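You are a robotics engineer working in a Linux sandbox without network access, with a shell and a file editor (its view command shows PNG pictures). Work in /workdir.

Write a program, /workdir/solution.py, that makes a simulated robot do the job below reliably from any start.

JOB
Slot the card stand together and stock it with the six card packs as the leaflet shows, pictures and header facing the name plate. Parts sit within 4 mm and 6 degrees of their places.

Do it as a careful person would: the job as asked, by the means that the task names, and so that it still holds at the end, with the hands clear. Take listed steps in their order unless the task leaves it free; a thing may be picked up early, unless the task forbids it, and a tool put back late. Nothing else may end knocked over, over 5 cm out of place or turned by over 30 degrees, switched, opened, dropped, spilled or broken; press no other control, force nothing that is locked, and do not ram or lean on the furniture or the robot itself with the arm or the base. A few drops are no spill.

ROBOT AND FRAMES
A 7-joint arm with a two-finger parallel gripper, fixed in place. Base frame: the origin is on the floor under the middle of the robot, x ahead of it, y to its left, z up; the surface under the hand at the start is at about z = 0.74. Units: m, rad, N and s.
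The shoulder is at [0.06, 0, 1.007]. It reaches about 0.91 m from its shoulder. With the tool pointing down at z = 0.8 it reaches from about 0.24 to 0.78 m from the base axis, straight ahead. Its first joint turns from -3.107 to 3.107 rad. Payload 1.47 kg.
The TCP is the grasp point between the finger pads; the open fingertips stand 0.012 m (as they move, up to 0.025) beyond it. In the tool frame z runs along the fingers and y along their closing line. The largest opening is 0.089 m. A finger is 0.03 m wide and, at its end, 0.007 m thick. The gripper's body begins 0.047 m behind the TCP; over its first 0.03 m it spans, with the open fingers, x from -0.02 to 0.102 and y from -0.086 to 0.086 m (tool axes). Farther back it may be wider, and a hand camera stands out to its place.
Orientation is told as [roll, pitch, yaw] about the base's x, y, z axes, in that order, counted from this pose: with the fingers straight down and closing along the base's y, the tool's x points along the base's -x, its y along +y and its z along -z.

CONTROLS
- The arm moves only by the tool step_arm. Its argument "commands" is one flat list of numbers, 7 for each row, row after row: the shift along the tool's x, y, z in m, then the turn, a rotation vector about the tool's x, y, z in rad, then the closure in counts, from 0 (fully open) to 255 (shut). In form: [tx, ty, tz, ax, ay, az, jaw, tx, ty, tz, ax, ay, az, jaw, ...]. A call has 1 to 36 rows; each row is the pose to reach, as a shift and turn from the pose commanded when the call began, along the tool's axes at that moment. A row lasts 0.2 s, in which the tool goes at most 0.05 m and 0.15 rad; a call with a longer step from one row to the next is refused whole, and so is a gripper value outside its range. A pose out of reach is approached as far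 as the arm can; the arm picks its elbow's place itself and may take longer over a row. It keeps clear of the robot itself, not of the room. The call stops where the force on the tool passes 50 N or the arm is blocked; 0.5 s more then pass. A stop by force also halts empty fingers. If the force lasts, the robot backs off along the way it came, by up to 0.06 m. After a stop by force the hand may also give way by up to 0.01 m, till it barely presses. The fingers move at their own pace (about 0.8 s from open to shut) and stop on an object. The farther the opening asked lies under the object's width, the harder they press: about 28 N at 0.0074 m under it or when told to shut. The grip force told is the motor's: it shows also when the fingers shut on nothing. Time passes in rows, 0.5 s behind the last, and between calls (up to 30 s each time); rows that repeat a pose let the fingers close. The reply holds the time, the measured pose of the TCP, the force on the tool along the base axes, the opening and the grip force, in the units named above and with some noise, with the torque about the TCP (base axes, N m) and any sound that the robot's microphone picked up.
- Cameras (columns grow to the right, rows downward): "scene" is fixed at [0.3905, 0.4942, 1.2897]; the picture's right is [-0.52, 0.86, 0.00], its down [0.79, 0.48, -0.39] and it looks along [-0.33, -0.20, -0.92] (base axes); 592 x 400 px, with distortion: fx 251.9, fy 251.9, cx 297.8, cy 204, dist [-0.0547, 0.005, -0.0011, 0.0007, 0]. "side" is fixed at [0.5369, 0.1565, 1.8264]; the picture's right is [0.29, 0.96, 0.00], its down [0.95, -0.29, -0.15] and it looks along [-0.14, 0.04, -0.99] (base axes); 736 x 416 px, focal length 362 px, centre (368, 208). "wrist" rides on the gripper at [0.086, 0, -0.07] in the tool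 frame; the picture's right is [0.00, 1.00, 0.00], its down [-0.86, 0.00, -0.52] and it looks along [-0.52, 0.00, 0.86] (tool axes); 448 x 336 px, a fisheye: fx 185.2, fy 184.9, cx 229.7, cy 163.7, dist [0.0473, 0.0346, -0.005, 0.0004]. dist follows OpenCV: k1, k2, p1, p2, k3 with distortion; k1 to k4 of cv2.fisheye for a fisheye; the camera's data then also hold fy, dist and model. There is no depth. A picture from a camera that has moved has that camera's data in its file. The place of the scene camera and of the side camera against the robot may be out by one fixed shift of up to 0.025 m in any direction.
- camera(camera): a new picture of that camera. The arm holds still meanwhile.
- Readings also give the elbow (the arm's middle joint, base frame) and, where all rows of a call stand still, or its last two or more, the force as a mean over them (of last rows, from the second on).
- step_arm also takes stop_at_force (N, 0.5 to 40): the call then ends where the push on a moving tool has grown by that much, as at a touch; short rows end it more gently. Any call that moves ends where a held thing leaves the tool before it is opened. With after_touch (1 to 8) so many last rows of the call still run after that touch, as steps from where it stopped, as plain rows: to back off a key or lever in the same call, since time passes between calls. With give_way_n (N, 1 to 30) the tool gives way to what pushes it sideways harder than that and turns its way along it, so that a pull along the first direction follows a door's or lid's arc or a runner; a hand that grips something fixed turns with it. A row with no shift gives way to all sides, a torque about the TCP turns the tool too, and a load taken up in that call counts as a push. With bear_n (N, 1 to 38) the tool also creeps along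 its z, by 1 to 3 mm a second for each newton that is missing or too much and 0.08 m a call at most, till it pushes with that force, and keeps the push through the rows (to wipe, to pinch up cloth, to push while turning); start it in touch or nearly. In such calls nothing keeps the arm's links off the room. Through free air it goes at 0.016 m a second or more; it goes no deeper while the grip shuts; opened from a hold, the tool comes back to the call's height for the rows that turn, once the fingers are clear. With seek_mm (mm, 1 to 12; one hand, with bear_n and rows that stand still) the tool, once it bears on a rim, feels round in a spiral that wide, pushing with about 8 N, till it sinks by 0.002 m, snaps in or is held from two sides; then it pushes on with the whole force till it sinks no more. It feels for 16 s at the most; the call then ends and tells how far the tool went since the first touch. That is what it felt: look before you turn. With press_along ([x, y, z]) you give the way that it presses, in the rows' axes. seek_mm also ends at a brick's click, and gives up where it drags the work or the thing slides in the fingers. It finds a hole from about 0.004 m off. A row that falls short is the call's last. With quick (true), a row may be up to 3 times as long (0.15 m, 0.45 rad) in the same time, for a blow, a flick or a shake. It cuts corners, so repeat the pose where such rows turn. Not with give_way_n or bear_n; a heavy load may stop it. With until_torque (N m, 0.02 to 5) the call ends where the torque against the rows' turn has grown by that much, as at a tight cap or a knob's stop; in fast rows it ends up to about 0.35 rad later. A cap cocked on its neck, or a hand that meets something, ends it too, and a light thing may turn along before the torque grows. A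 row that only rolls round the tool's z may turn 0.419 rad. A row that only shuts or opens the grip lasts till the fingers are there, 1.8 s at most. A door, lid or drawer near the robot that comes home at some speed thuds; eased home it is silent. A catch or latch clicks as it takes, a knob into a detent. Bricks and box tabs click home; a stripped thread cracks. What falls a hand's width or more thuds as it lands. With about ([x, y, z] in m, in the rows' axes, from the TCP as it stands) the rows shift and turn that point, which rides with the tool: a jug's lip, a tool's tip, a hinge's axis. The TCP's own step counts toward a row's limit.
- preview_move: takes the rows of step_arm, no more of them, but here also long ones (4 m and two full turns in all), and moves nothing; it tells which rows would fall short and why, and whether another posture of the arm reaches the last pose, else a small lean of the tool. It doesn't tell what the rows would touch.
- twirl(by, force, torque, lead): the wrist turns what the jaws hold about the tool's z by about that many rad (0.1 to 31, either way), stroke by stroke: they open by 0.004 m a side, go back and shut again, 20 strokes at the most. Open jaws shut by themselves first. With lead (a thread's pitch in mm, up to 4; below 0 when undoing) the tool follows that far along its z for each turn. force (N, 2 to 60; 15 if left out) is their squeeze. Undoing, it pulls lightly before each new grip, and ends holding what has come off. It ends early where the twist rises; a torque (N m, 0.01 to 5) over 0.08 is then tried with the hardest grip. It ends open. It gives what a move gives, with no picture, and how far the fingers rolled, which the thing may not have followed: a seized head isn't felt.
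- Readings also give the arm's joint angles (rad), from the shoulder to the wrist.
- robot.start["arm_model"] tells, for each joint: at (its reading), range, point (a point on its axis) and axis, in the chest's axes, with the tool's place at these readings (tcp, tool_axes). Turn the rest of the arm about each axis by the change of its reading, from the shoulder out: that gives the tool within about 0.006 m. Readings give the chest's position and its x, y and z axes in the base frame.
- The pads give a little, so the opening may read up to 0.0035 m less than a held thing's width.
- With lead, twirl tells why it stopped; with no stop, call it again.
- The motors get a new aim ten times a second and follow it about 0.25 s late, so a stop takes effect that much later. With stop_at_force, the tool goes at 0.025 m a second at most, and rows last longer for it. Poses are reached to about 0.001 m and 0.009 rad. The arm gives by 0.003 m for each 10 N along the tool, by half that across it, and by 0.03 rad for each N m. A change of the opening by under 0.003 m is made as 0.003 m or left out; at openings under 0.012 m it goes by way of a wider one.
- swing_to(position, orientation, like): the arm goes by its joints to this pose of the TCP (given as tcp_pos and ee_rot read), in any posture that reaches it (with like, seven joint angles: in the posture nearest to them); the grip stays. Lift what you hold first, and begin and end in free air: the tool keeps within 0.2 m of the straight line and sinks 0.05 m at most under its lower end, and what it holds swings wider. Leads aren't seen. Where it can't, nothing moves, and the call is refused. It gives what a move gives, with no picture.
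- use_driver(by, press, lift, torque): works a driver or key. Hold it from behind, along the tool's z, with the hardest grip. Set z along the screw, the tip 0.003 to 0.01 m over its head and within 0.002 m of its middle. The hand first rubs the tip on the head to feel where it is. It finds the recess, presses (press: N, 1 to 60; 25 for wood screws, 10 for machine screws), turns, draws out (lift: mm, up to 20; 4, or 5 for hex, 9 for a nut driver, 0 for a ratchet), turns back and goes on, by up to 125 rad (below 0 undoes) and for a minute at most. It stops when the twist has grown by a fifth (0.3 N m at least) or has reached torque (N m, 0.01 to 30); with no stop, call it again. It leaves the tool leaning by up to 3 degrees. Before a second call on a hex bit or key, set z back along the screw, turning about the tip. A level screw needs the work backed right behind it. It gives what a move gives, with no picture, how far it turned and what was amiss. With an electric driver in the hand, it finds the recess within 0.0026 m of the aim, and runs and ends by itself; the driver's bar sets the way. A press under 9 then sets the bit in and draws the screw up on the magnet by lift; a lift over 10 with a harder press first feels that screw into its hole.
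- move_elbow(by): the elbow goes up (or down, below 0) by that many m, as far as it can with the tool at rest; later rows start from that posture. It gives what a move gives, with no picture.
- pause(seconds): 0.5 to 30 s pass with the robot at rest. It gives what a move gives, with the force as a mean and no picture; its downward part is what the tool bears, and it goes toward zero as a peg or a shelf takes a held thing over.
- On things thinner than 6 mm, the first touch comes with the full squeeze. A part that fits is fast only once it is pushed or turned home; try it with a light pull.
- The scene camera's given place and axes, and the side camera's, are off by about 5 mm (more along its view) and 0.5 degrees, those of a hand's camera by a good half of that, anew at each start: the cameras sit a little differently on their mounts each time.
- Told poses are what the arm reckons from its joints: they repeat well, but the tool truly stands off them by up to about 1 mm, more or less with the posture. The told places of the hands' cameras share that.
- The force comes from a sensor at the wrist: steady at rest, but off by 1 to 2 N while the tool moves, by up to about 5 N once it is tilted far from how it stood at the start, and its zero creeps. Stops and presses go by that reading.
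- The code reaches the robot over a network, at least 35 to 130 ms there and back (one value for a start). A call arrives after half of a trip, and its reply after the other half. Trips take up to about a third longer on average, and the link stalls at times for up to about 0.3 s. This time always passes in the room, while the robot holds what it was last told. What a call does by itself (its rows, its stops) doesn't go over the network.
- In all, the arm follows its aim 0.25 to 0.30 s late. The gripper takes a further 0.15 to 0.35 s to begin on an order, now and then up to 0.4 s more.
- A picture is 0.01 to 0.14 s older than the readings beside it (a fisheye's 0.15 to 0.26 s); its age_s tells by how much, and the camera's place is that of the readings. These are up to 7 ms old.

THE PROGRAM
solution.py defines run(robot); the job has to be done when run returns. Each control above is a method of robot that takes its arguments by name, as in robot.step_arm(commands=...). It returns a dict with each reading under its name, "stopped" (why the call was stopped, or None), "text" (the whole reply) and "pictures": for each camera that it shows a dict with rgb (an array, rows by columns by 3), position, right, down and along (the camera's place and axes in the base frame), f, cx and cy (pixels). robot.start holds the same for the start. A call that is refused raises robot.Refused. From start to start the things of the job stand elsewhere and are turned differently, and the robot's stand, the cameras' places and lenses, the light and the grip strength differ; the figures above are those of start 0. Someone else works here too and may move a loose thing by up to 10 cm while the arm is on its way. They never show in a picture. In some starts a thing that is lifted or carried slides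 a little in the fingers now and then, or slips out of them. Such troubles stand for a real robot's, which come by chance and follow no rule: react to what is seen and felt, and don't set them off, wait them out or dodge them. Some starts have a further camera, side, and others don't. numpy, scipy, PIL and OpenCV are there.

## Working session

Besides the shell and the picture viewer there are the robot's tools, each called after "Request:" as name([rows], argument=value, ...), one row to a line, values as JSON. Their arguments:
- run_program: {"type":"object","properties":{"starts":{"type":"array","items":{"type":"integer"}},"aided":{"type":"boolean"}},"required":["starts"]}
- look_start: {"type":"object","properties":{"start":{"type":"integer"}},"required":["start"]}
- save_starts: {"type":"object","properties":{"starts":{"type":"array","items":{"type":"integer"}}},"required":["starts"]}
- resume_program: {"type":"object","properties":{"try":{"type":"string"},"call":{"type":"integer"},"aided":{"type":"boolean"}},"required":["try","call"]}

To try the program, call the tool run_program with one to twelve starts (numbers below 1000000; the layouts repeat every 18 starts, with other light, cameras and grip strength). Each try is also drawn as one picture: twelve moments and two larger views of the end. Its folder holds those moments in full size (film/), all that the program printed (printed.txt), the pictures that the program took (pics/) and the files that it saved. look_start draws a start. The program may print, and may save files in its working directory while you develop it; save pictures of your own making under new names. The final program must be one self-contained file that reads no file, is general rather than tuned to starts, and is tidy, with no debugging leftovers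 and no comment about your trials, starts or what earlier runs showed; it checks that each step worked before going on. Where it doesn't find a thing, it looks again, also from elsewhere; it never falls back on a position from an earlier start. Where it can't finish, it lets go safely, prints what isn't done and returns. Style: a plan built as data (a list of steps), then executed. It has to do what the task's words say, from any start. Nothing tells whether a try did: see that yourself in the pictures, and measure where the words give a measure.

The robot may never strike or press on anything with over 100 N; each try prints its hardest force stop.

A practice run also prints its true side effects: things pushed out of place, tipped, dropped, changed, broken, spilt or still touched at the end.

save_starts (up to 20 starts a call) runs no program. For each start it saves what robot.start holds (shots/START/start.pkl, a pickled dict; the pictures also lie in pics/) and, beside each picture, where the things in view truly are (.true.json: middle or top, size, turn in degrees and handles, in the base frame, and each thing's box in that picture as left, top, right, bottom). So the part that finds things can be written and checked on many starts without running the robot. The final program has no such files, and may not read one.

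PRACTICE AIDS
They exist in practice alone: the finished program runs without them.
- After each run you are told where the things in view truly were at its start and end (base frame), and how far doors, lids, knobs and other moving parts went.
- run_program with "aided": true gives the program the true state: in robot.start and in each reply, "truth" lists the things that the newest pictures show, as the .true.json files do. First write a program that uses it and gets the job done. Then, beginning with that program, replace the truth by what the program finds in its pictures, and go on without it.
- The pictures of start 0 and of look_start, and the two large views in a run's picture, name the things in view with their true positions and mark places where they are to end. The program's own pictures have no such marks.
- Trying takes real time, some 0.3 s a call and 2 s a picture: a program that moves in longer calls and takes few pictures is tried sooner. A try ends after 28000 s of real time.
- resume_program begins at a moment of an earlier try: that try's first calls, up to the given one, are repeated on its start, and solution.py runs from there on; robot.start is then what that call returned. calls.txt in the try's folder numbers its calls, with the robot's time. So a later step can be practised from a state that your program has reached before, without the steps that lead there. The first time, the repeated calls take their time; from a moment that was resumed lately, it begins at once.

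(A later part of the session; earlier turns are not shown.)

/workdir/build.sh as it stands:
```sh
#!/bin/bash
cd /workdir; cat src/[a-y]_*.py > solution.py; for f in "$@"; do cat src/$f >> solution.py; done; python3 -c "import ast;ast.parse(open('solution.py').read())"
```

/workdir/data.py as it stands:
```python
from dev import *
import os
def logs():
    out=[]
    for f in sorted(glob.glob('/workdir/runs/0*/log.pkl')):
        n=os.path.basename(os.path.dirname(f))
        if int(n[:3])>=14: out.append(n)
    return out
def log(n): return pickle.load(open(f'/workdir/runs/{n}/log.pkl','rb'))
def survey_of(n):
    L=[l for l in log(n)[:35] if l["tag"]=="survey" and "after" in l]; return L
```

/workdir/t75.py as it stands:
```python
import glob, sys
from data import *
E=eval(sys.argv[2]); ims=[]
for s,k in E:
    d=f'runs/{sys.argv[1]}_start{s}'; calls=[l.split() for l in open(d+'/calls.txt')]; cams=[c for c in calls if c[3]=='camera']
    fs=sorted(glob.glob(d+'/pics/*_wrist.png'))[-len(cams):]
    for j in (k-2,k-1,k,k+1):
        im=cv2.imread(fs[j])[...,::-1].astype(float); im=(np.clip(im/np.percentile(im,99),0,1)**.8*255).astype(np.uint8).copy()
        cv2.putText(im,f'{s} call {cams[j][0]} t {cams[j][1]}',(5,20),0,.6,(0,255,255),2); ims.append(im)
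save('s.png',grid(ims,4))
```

View /workdir/v/s.png

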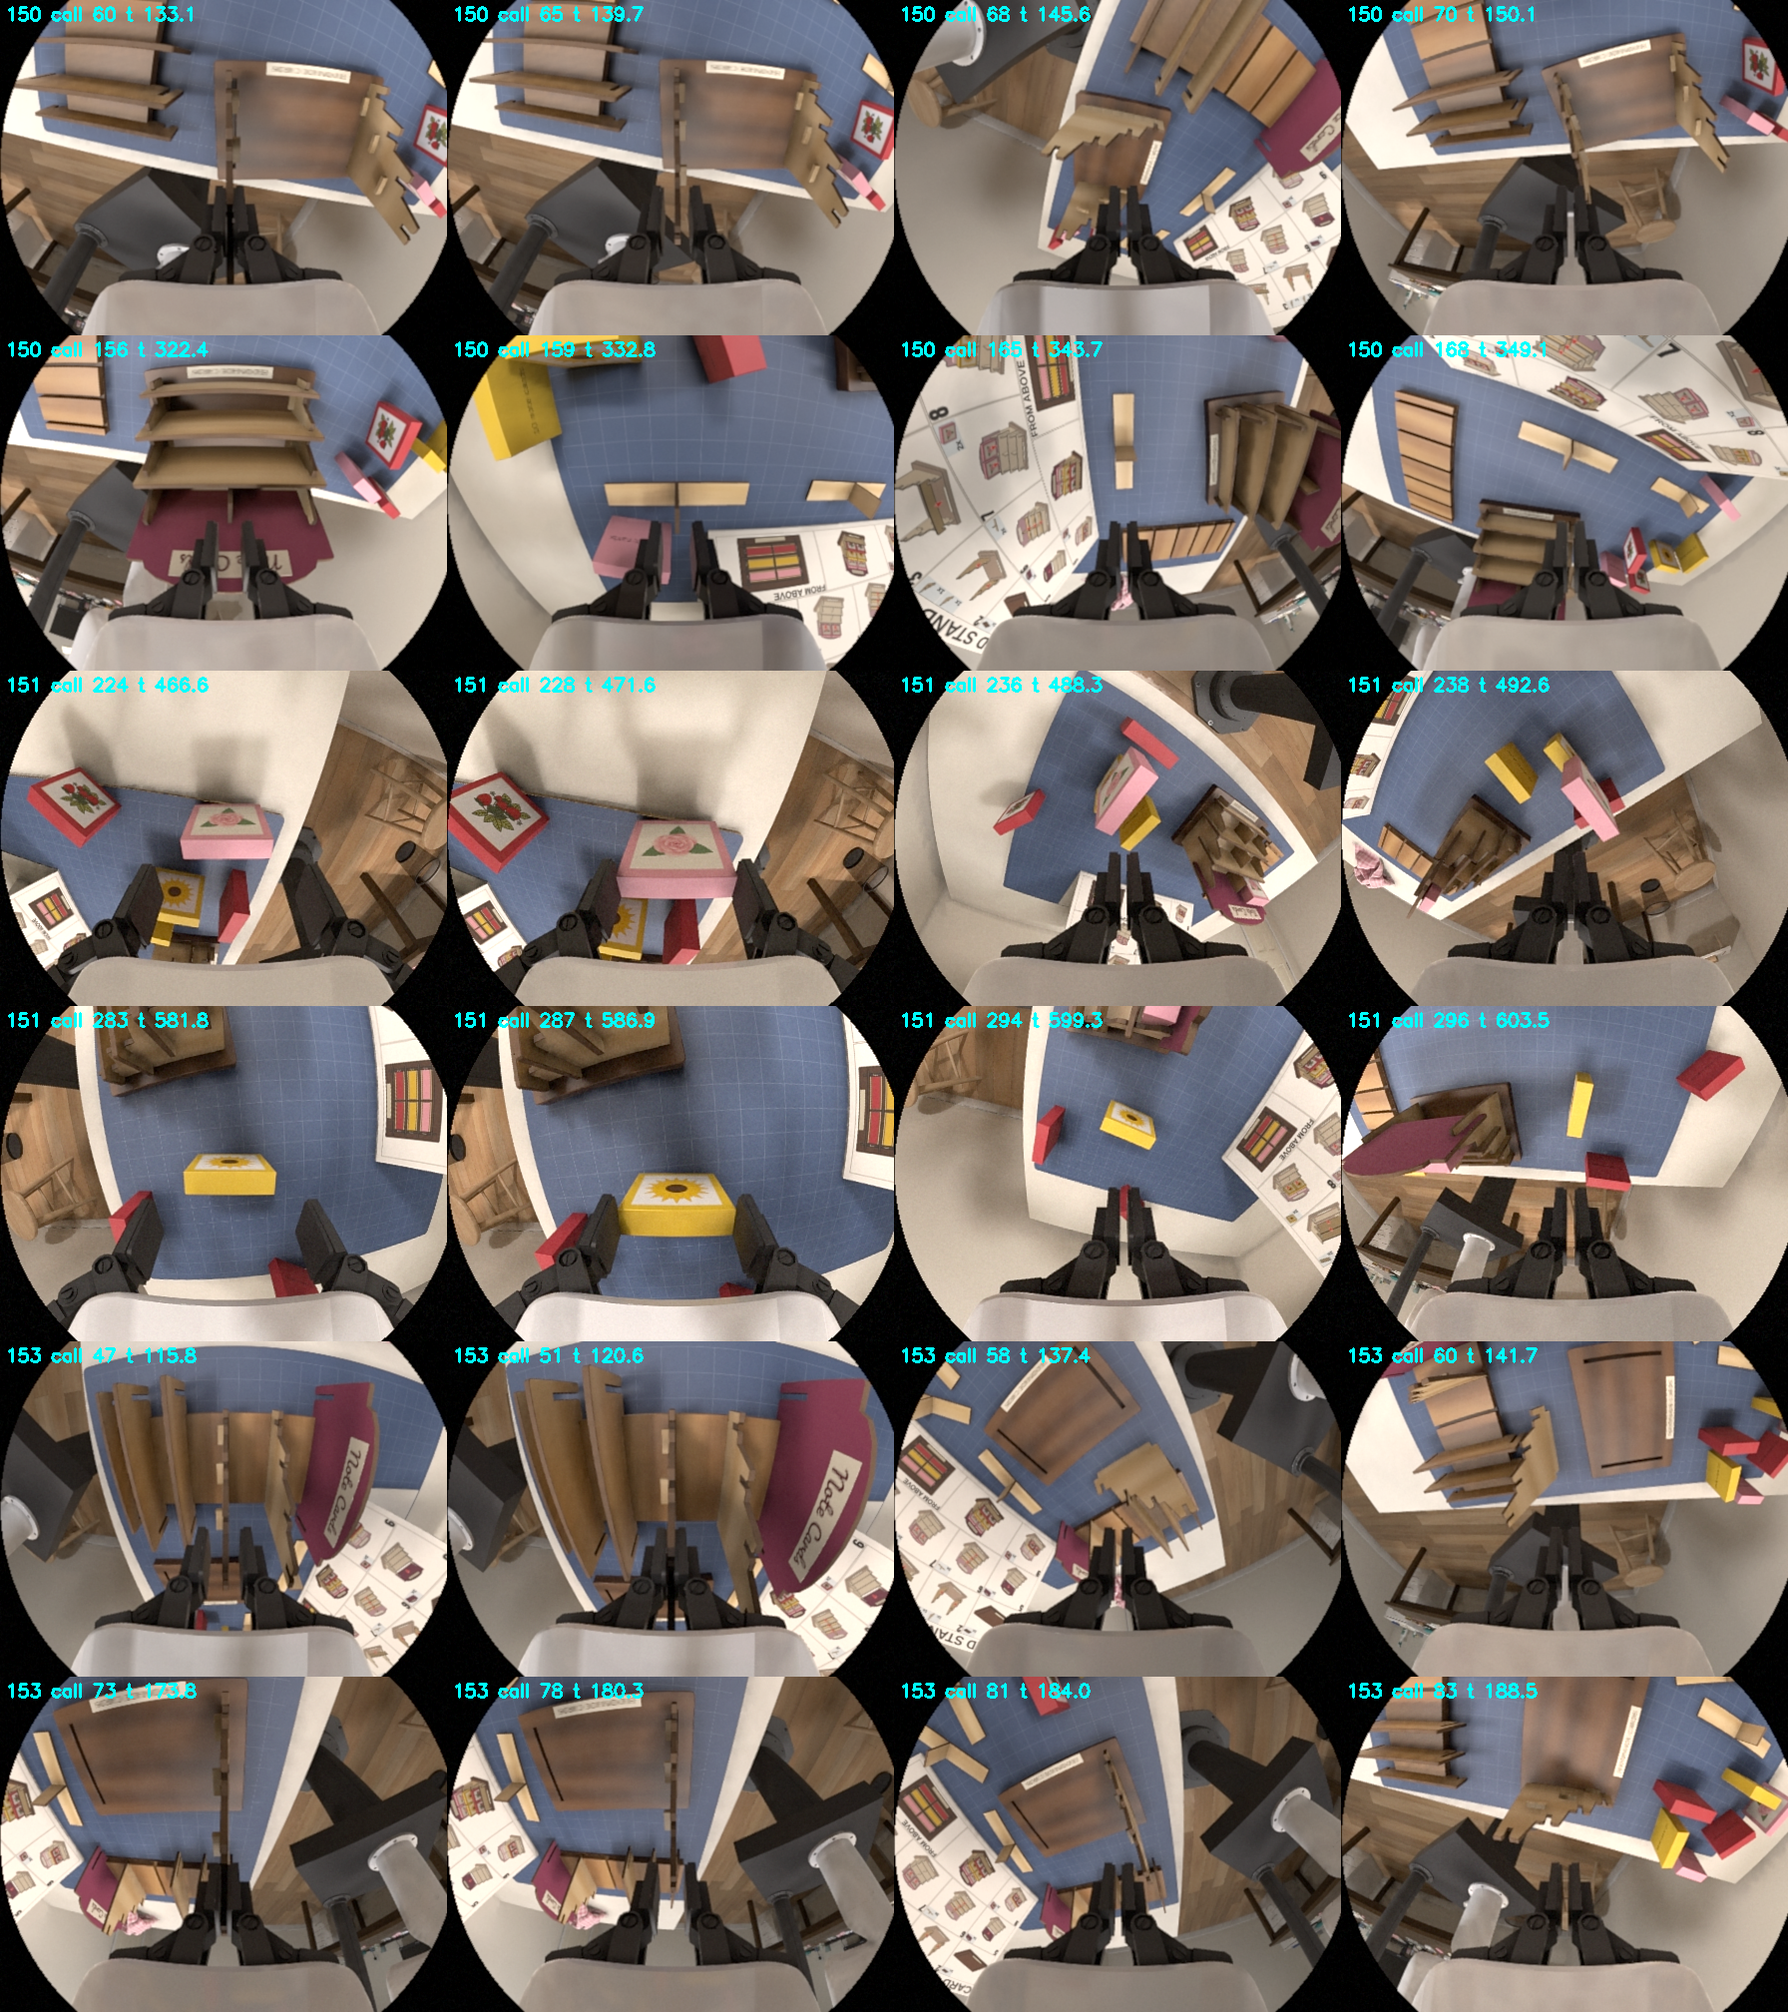

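```bash
cd /workdir && python3 t75.py 072 "[(154,24),(154,53),(154,69),(154,74),(154,111),(155,35)]"; cp v/s.png v/s1.png; sleep 1; python3 t75.py 072 "[(156,16),(156,56),(156,91),(157,21),(157,29)]";  cp v/s.png v/s2.png; sleep 1; python3 t75.py 072 "[(157,34),(157,60),(157,68),(157,90),(157,100)]"
```

```text
(no output)
```

View /workdir/v/s1.png

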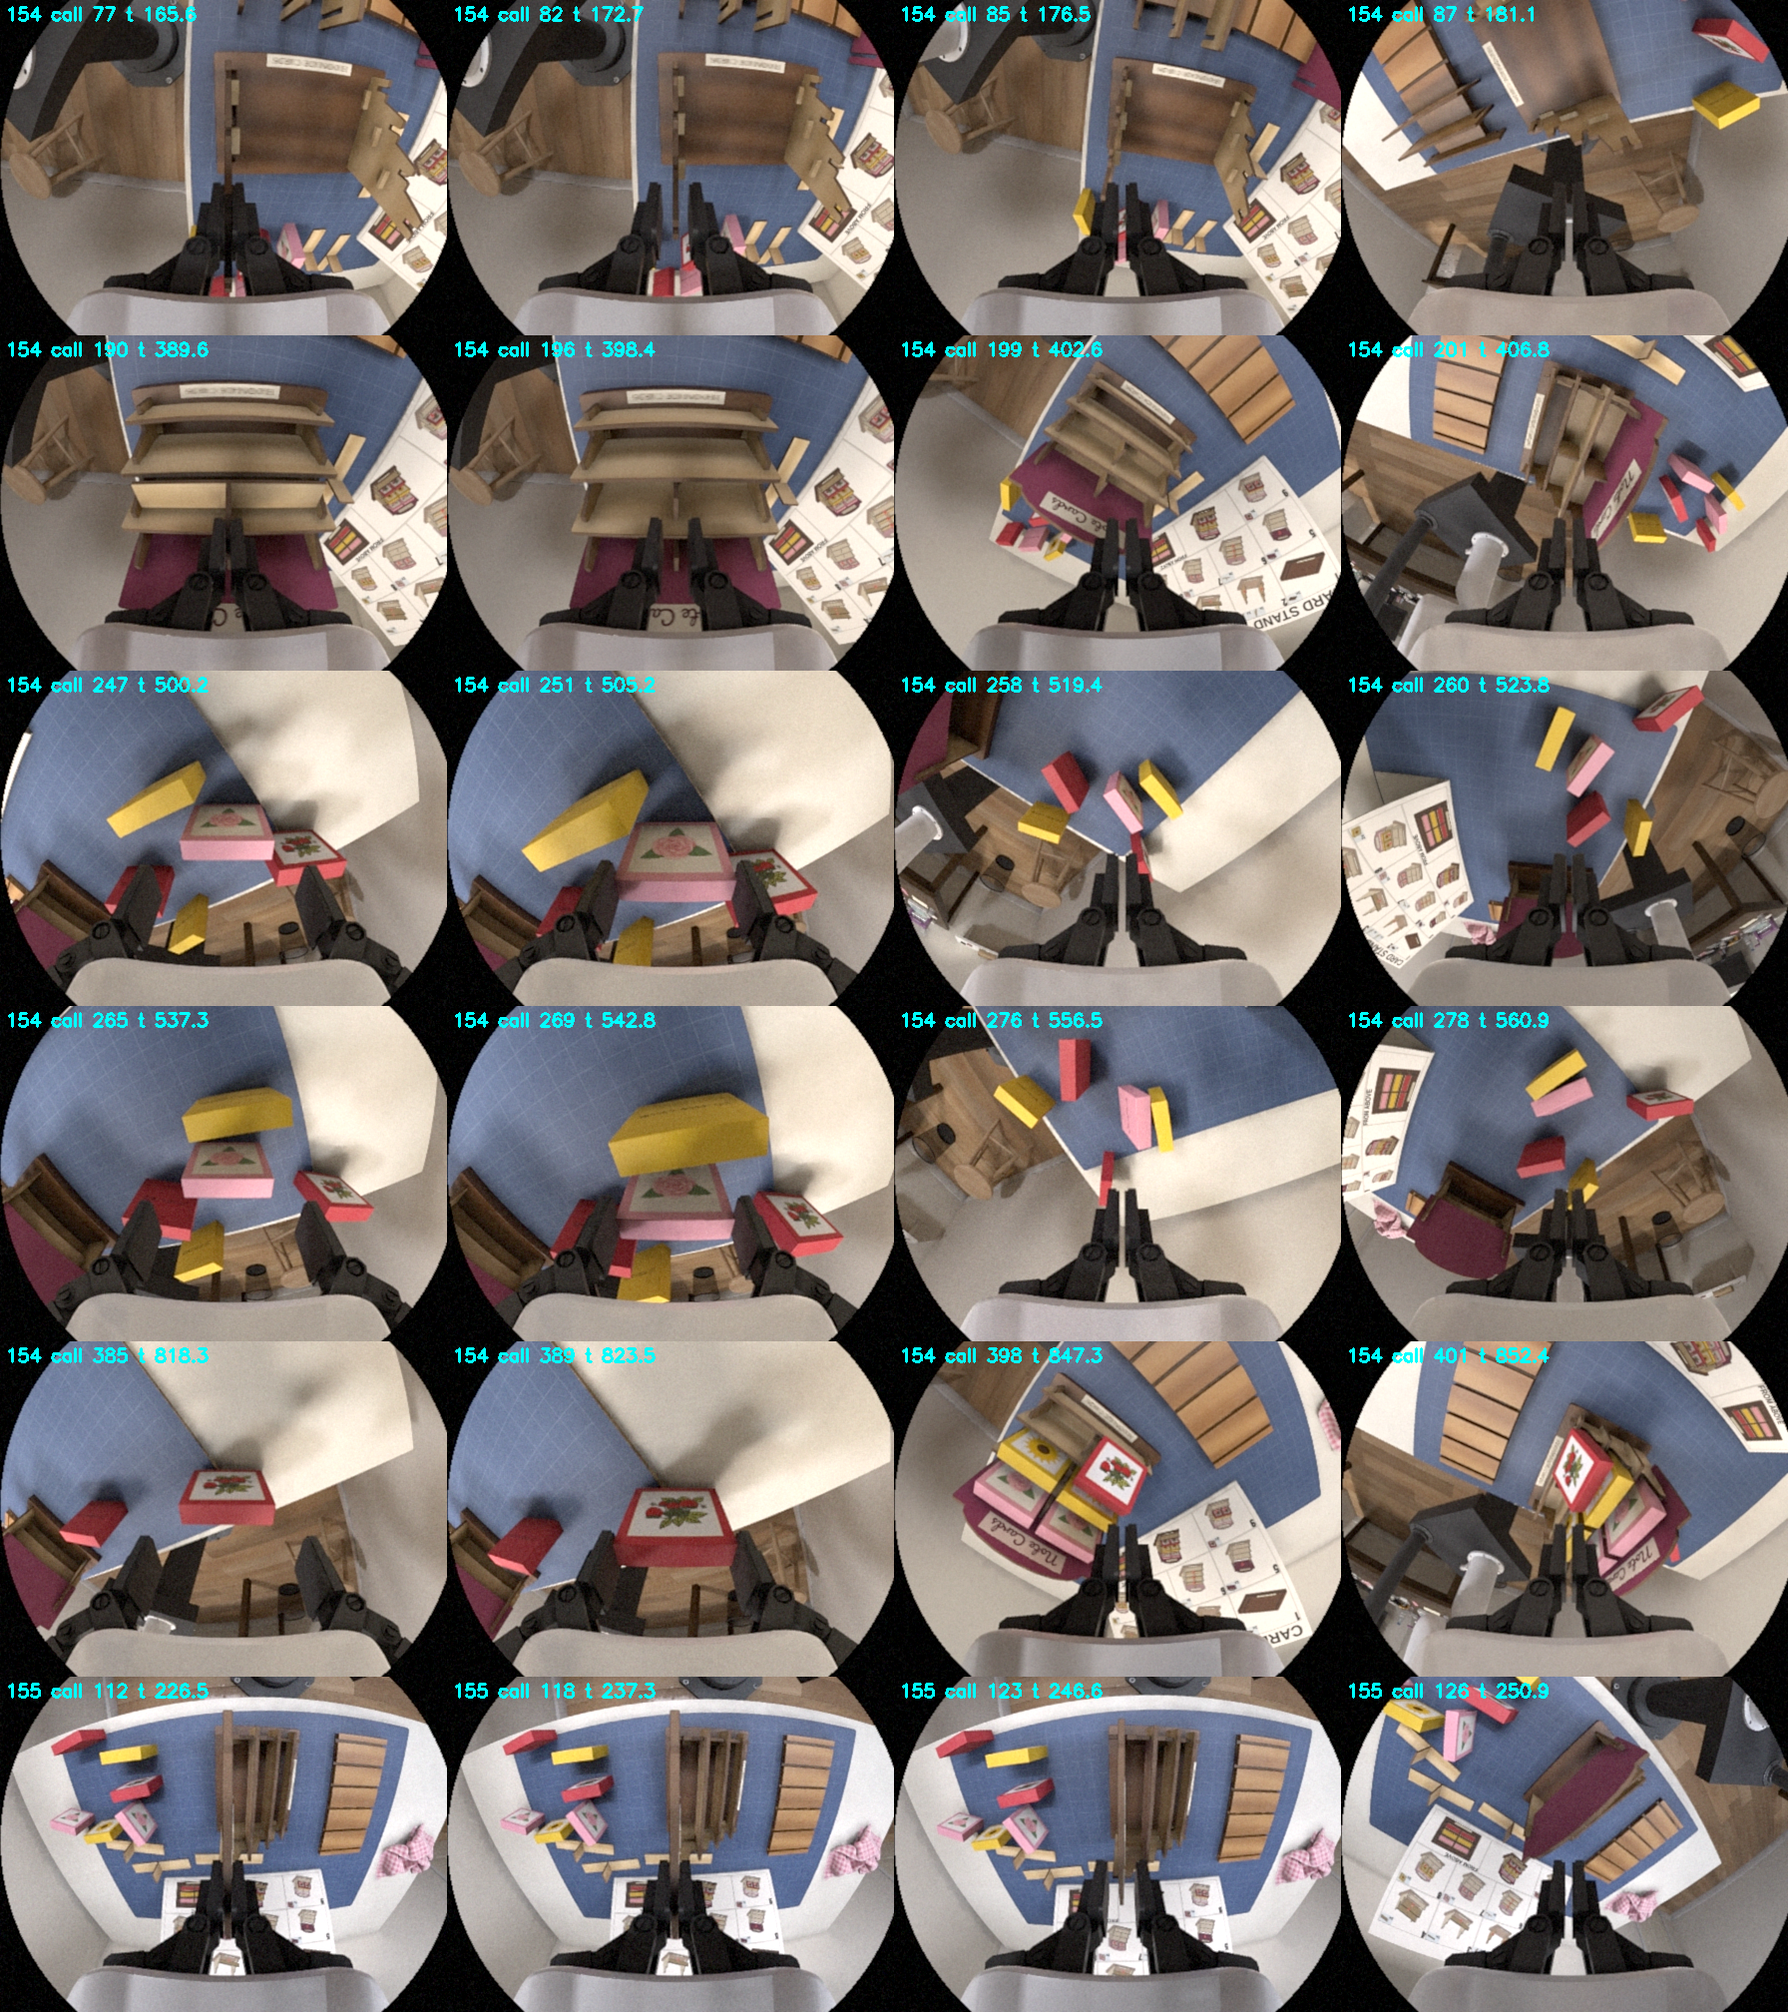

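View /workdir/v/s2.png

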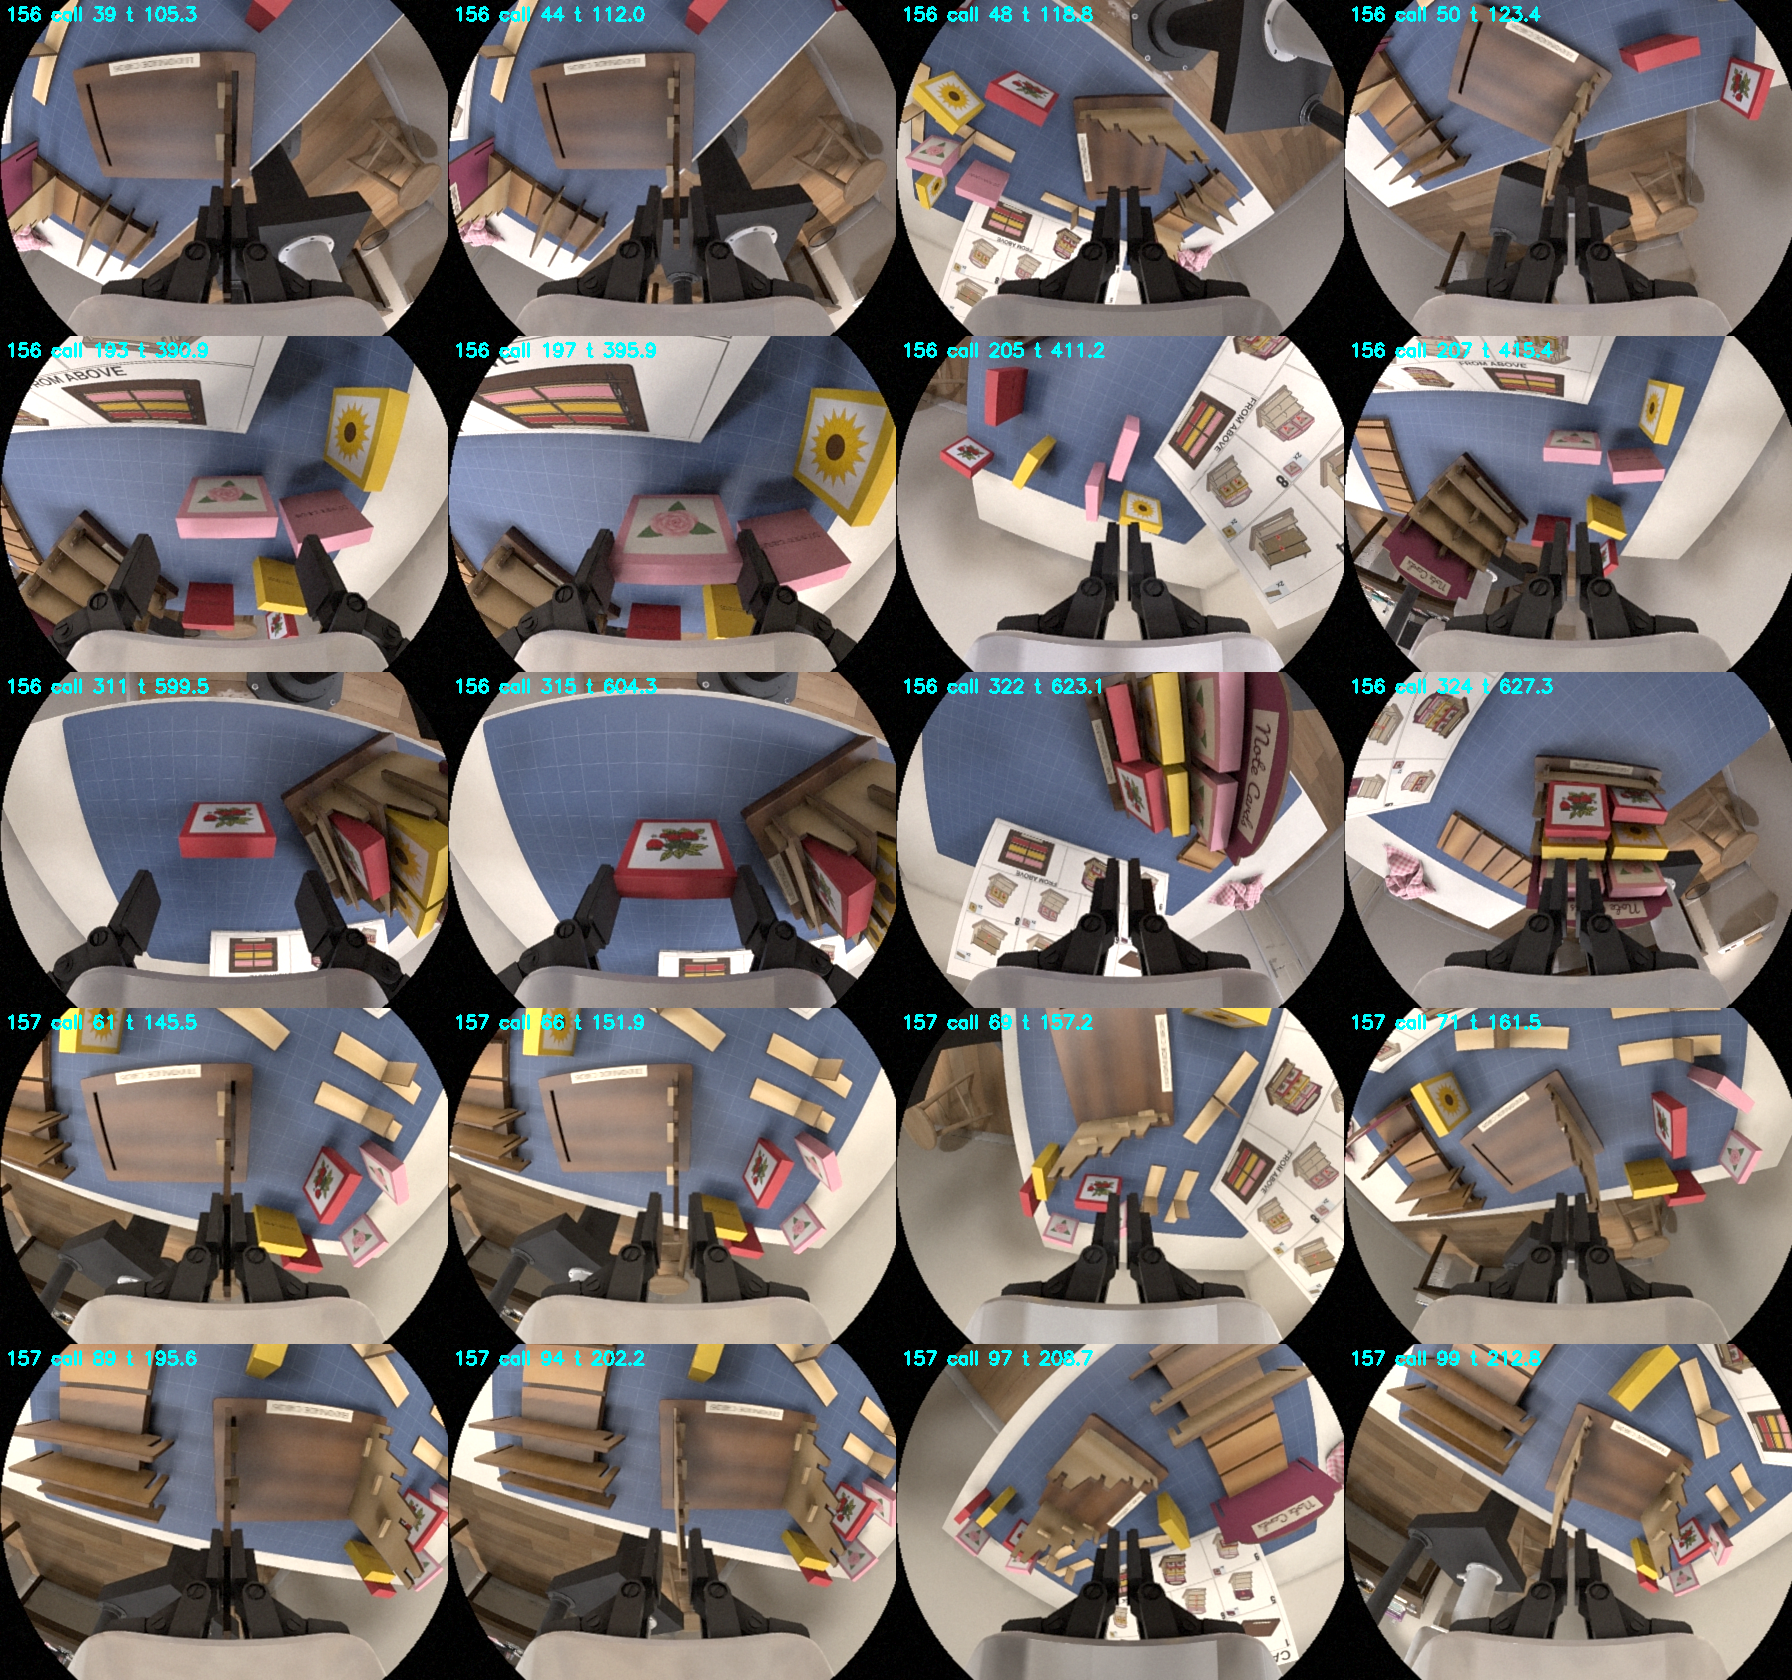

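View /workdir/v/s.png

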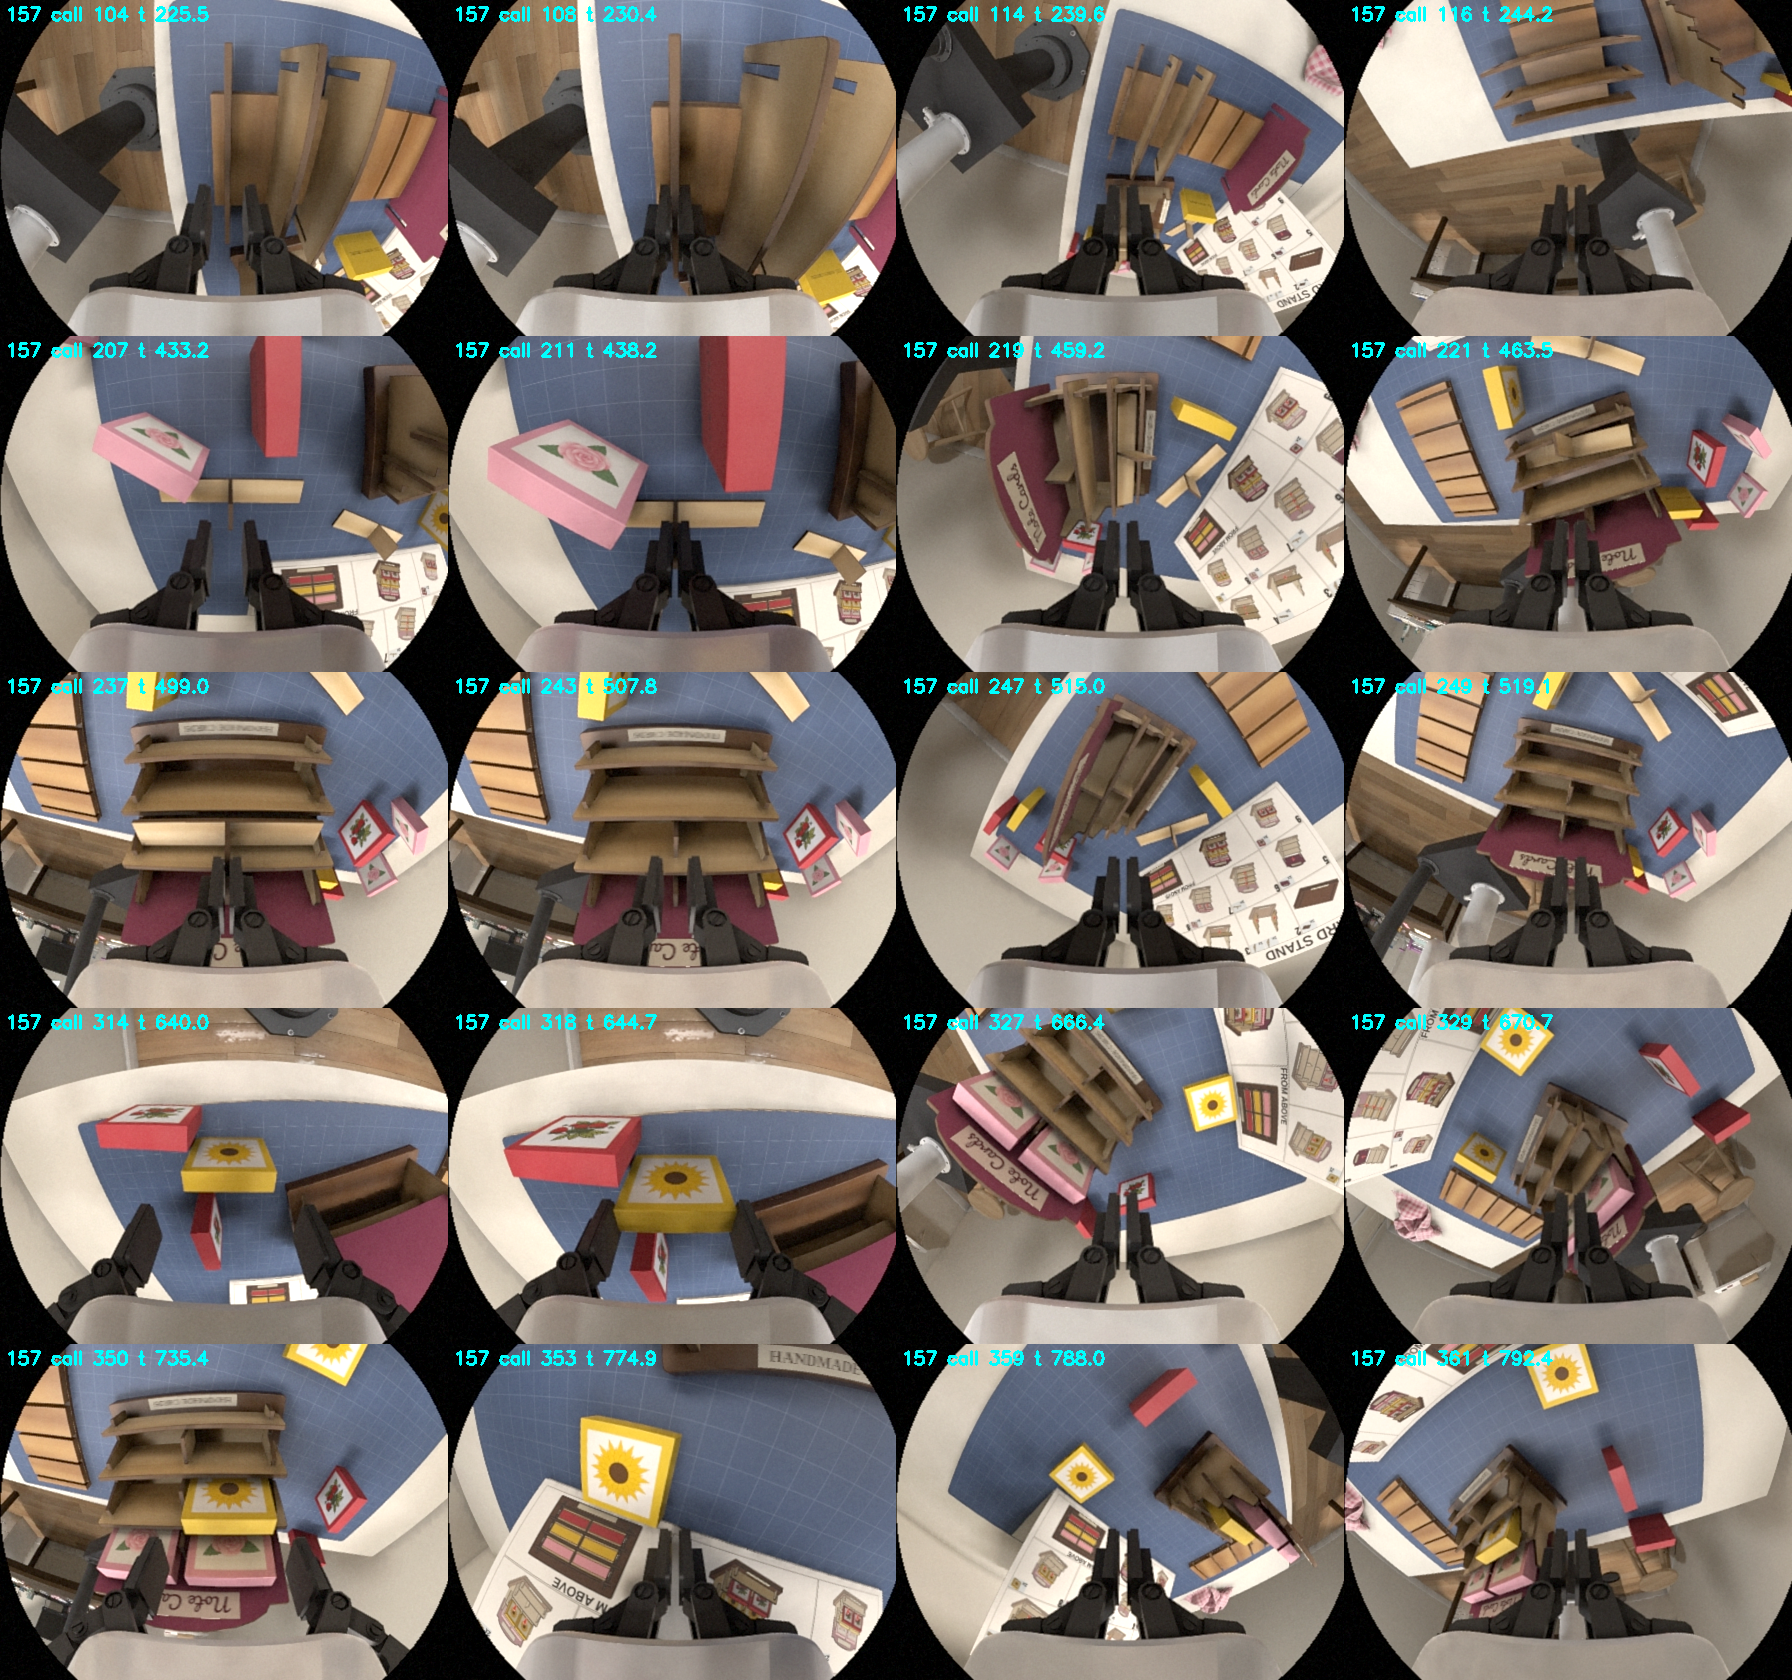

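```bash
cd /workdir
./build.sh z_dev.py
```

```text
(no output)
```

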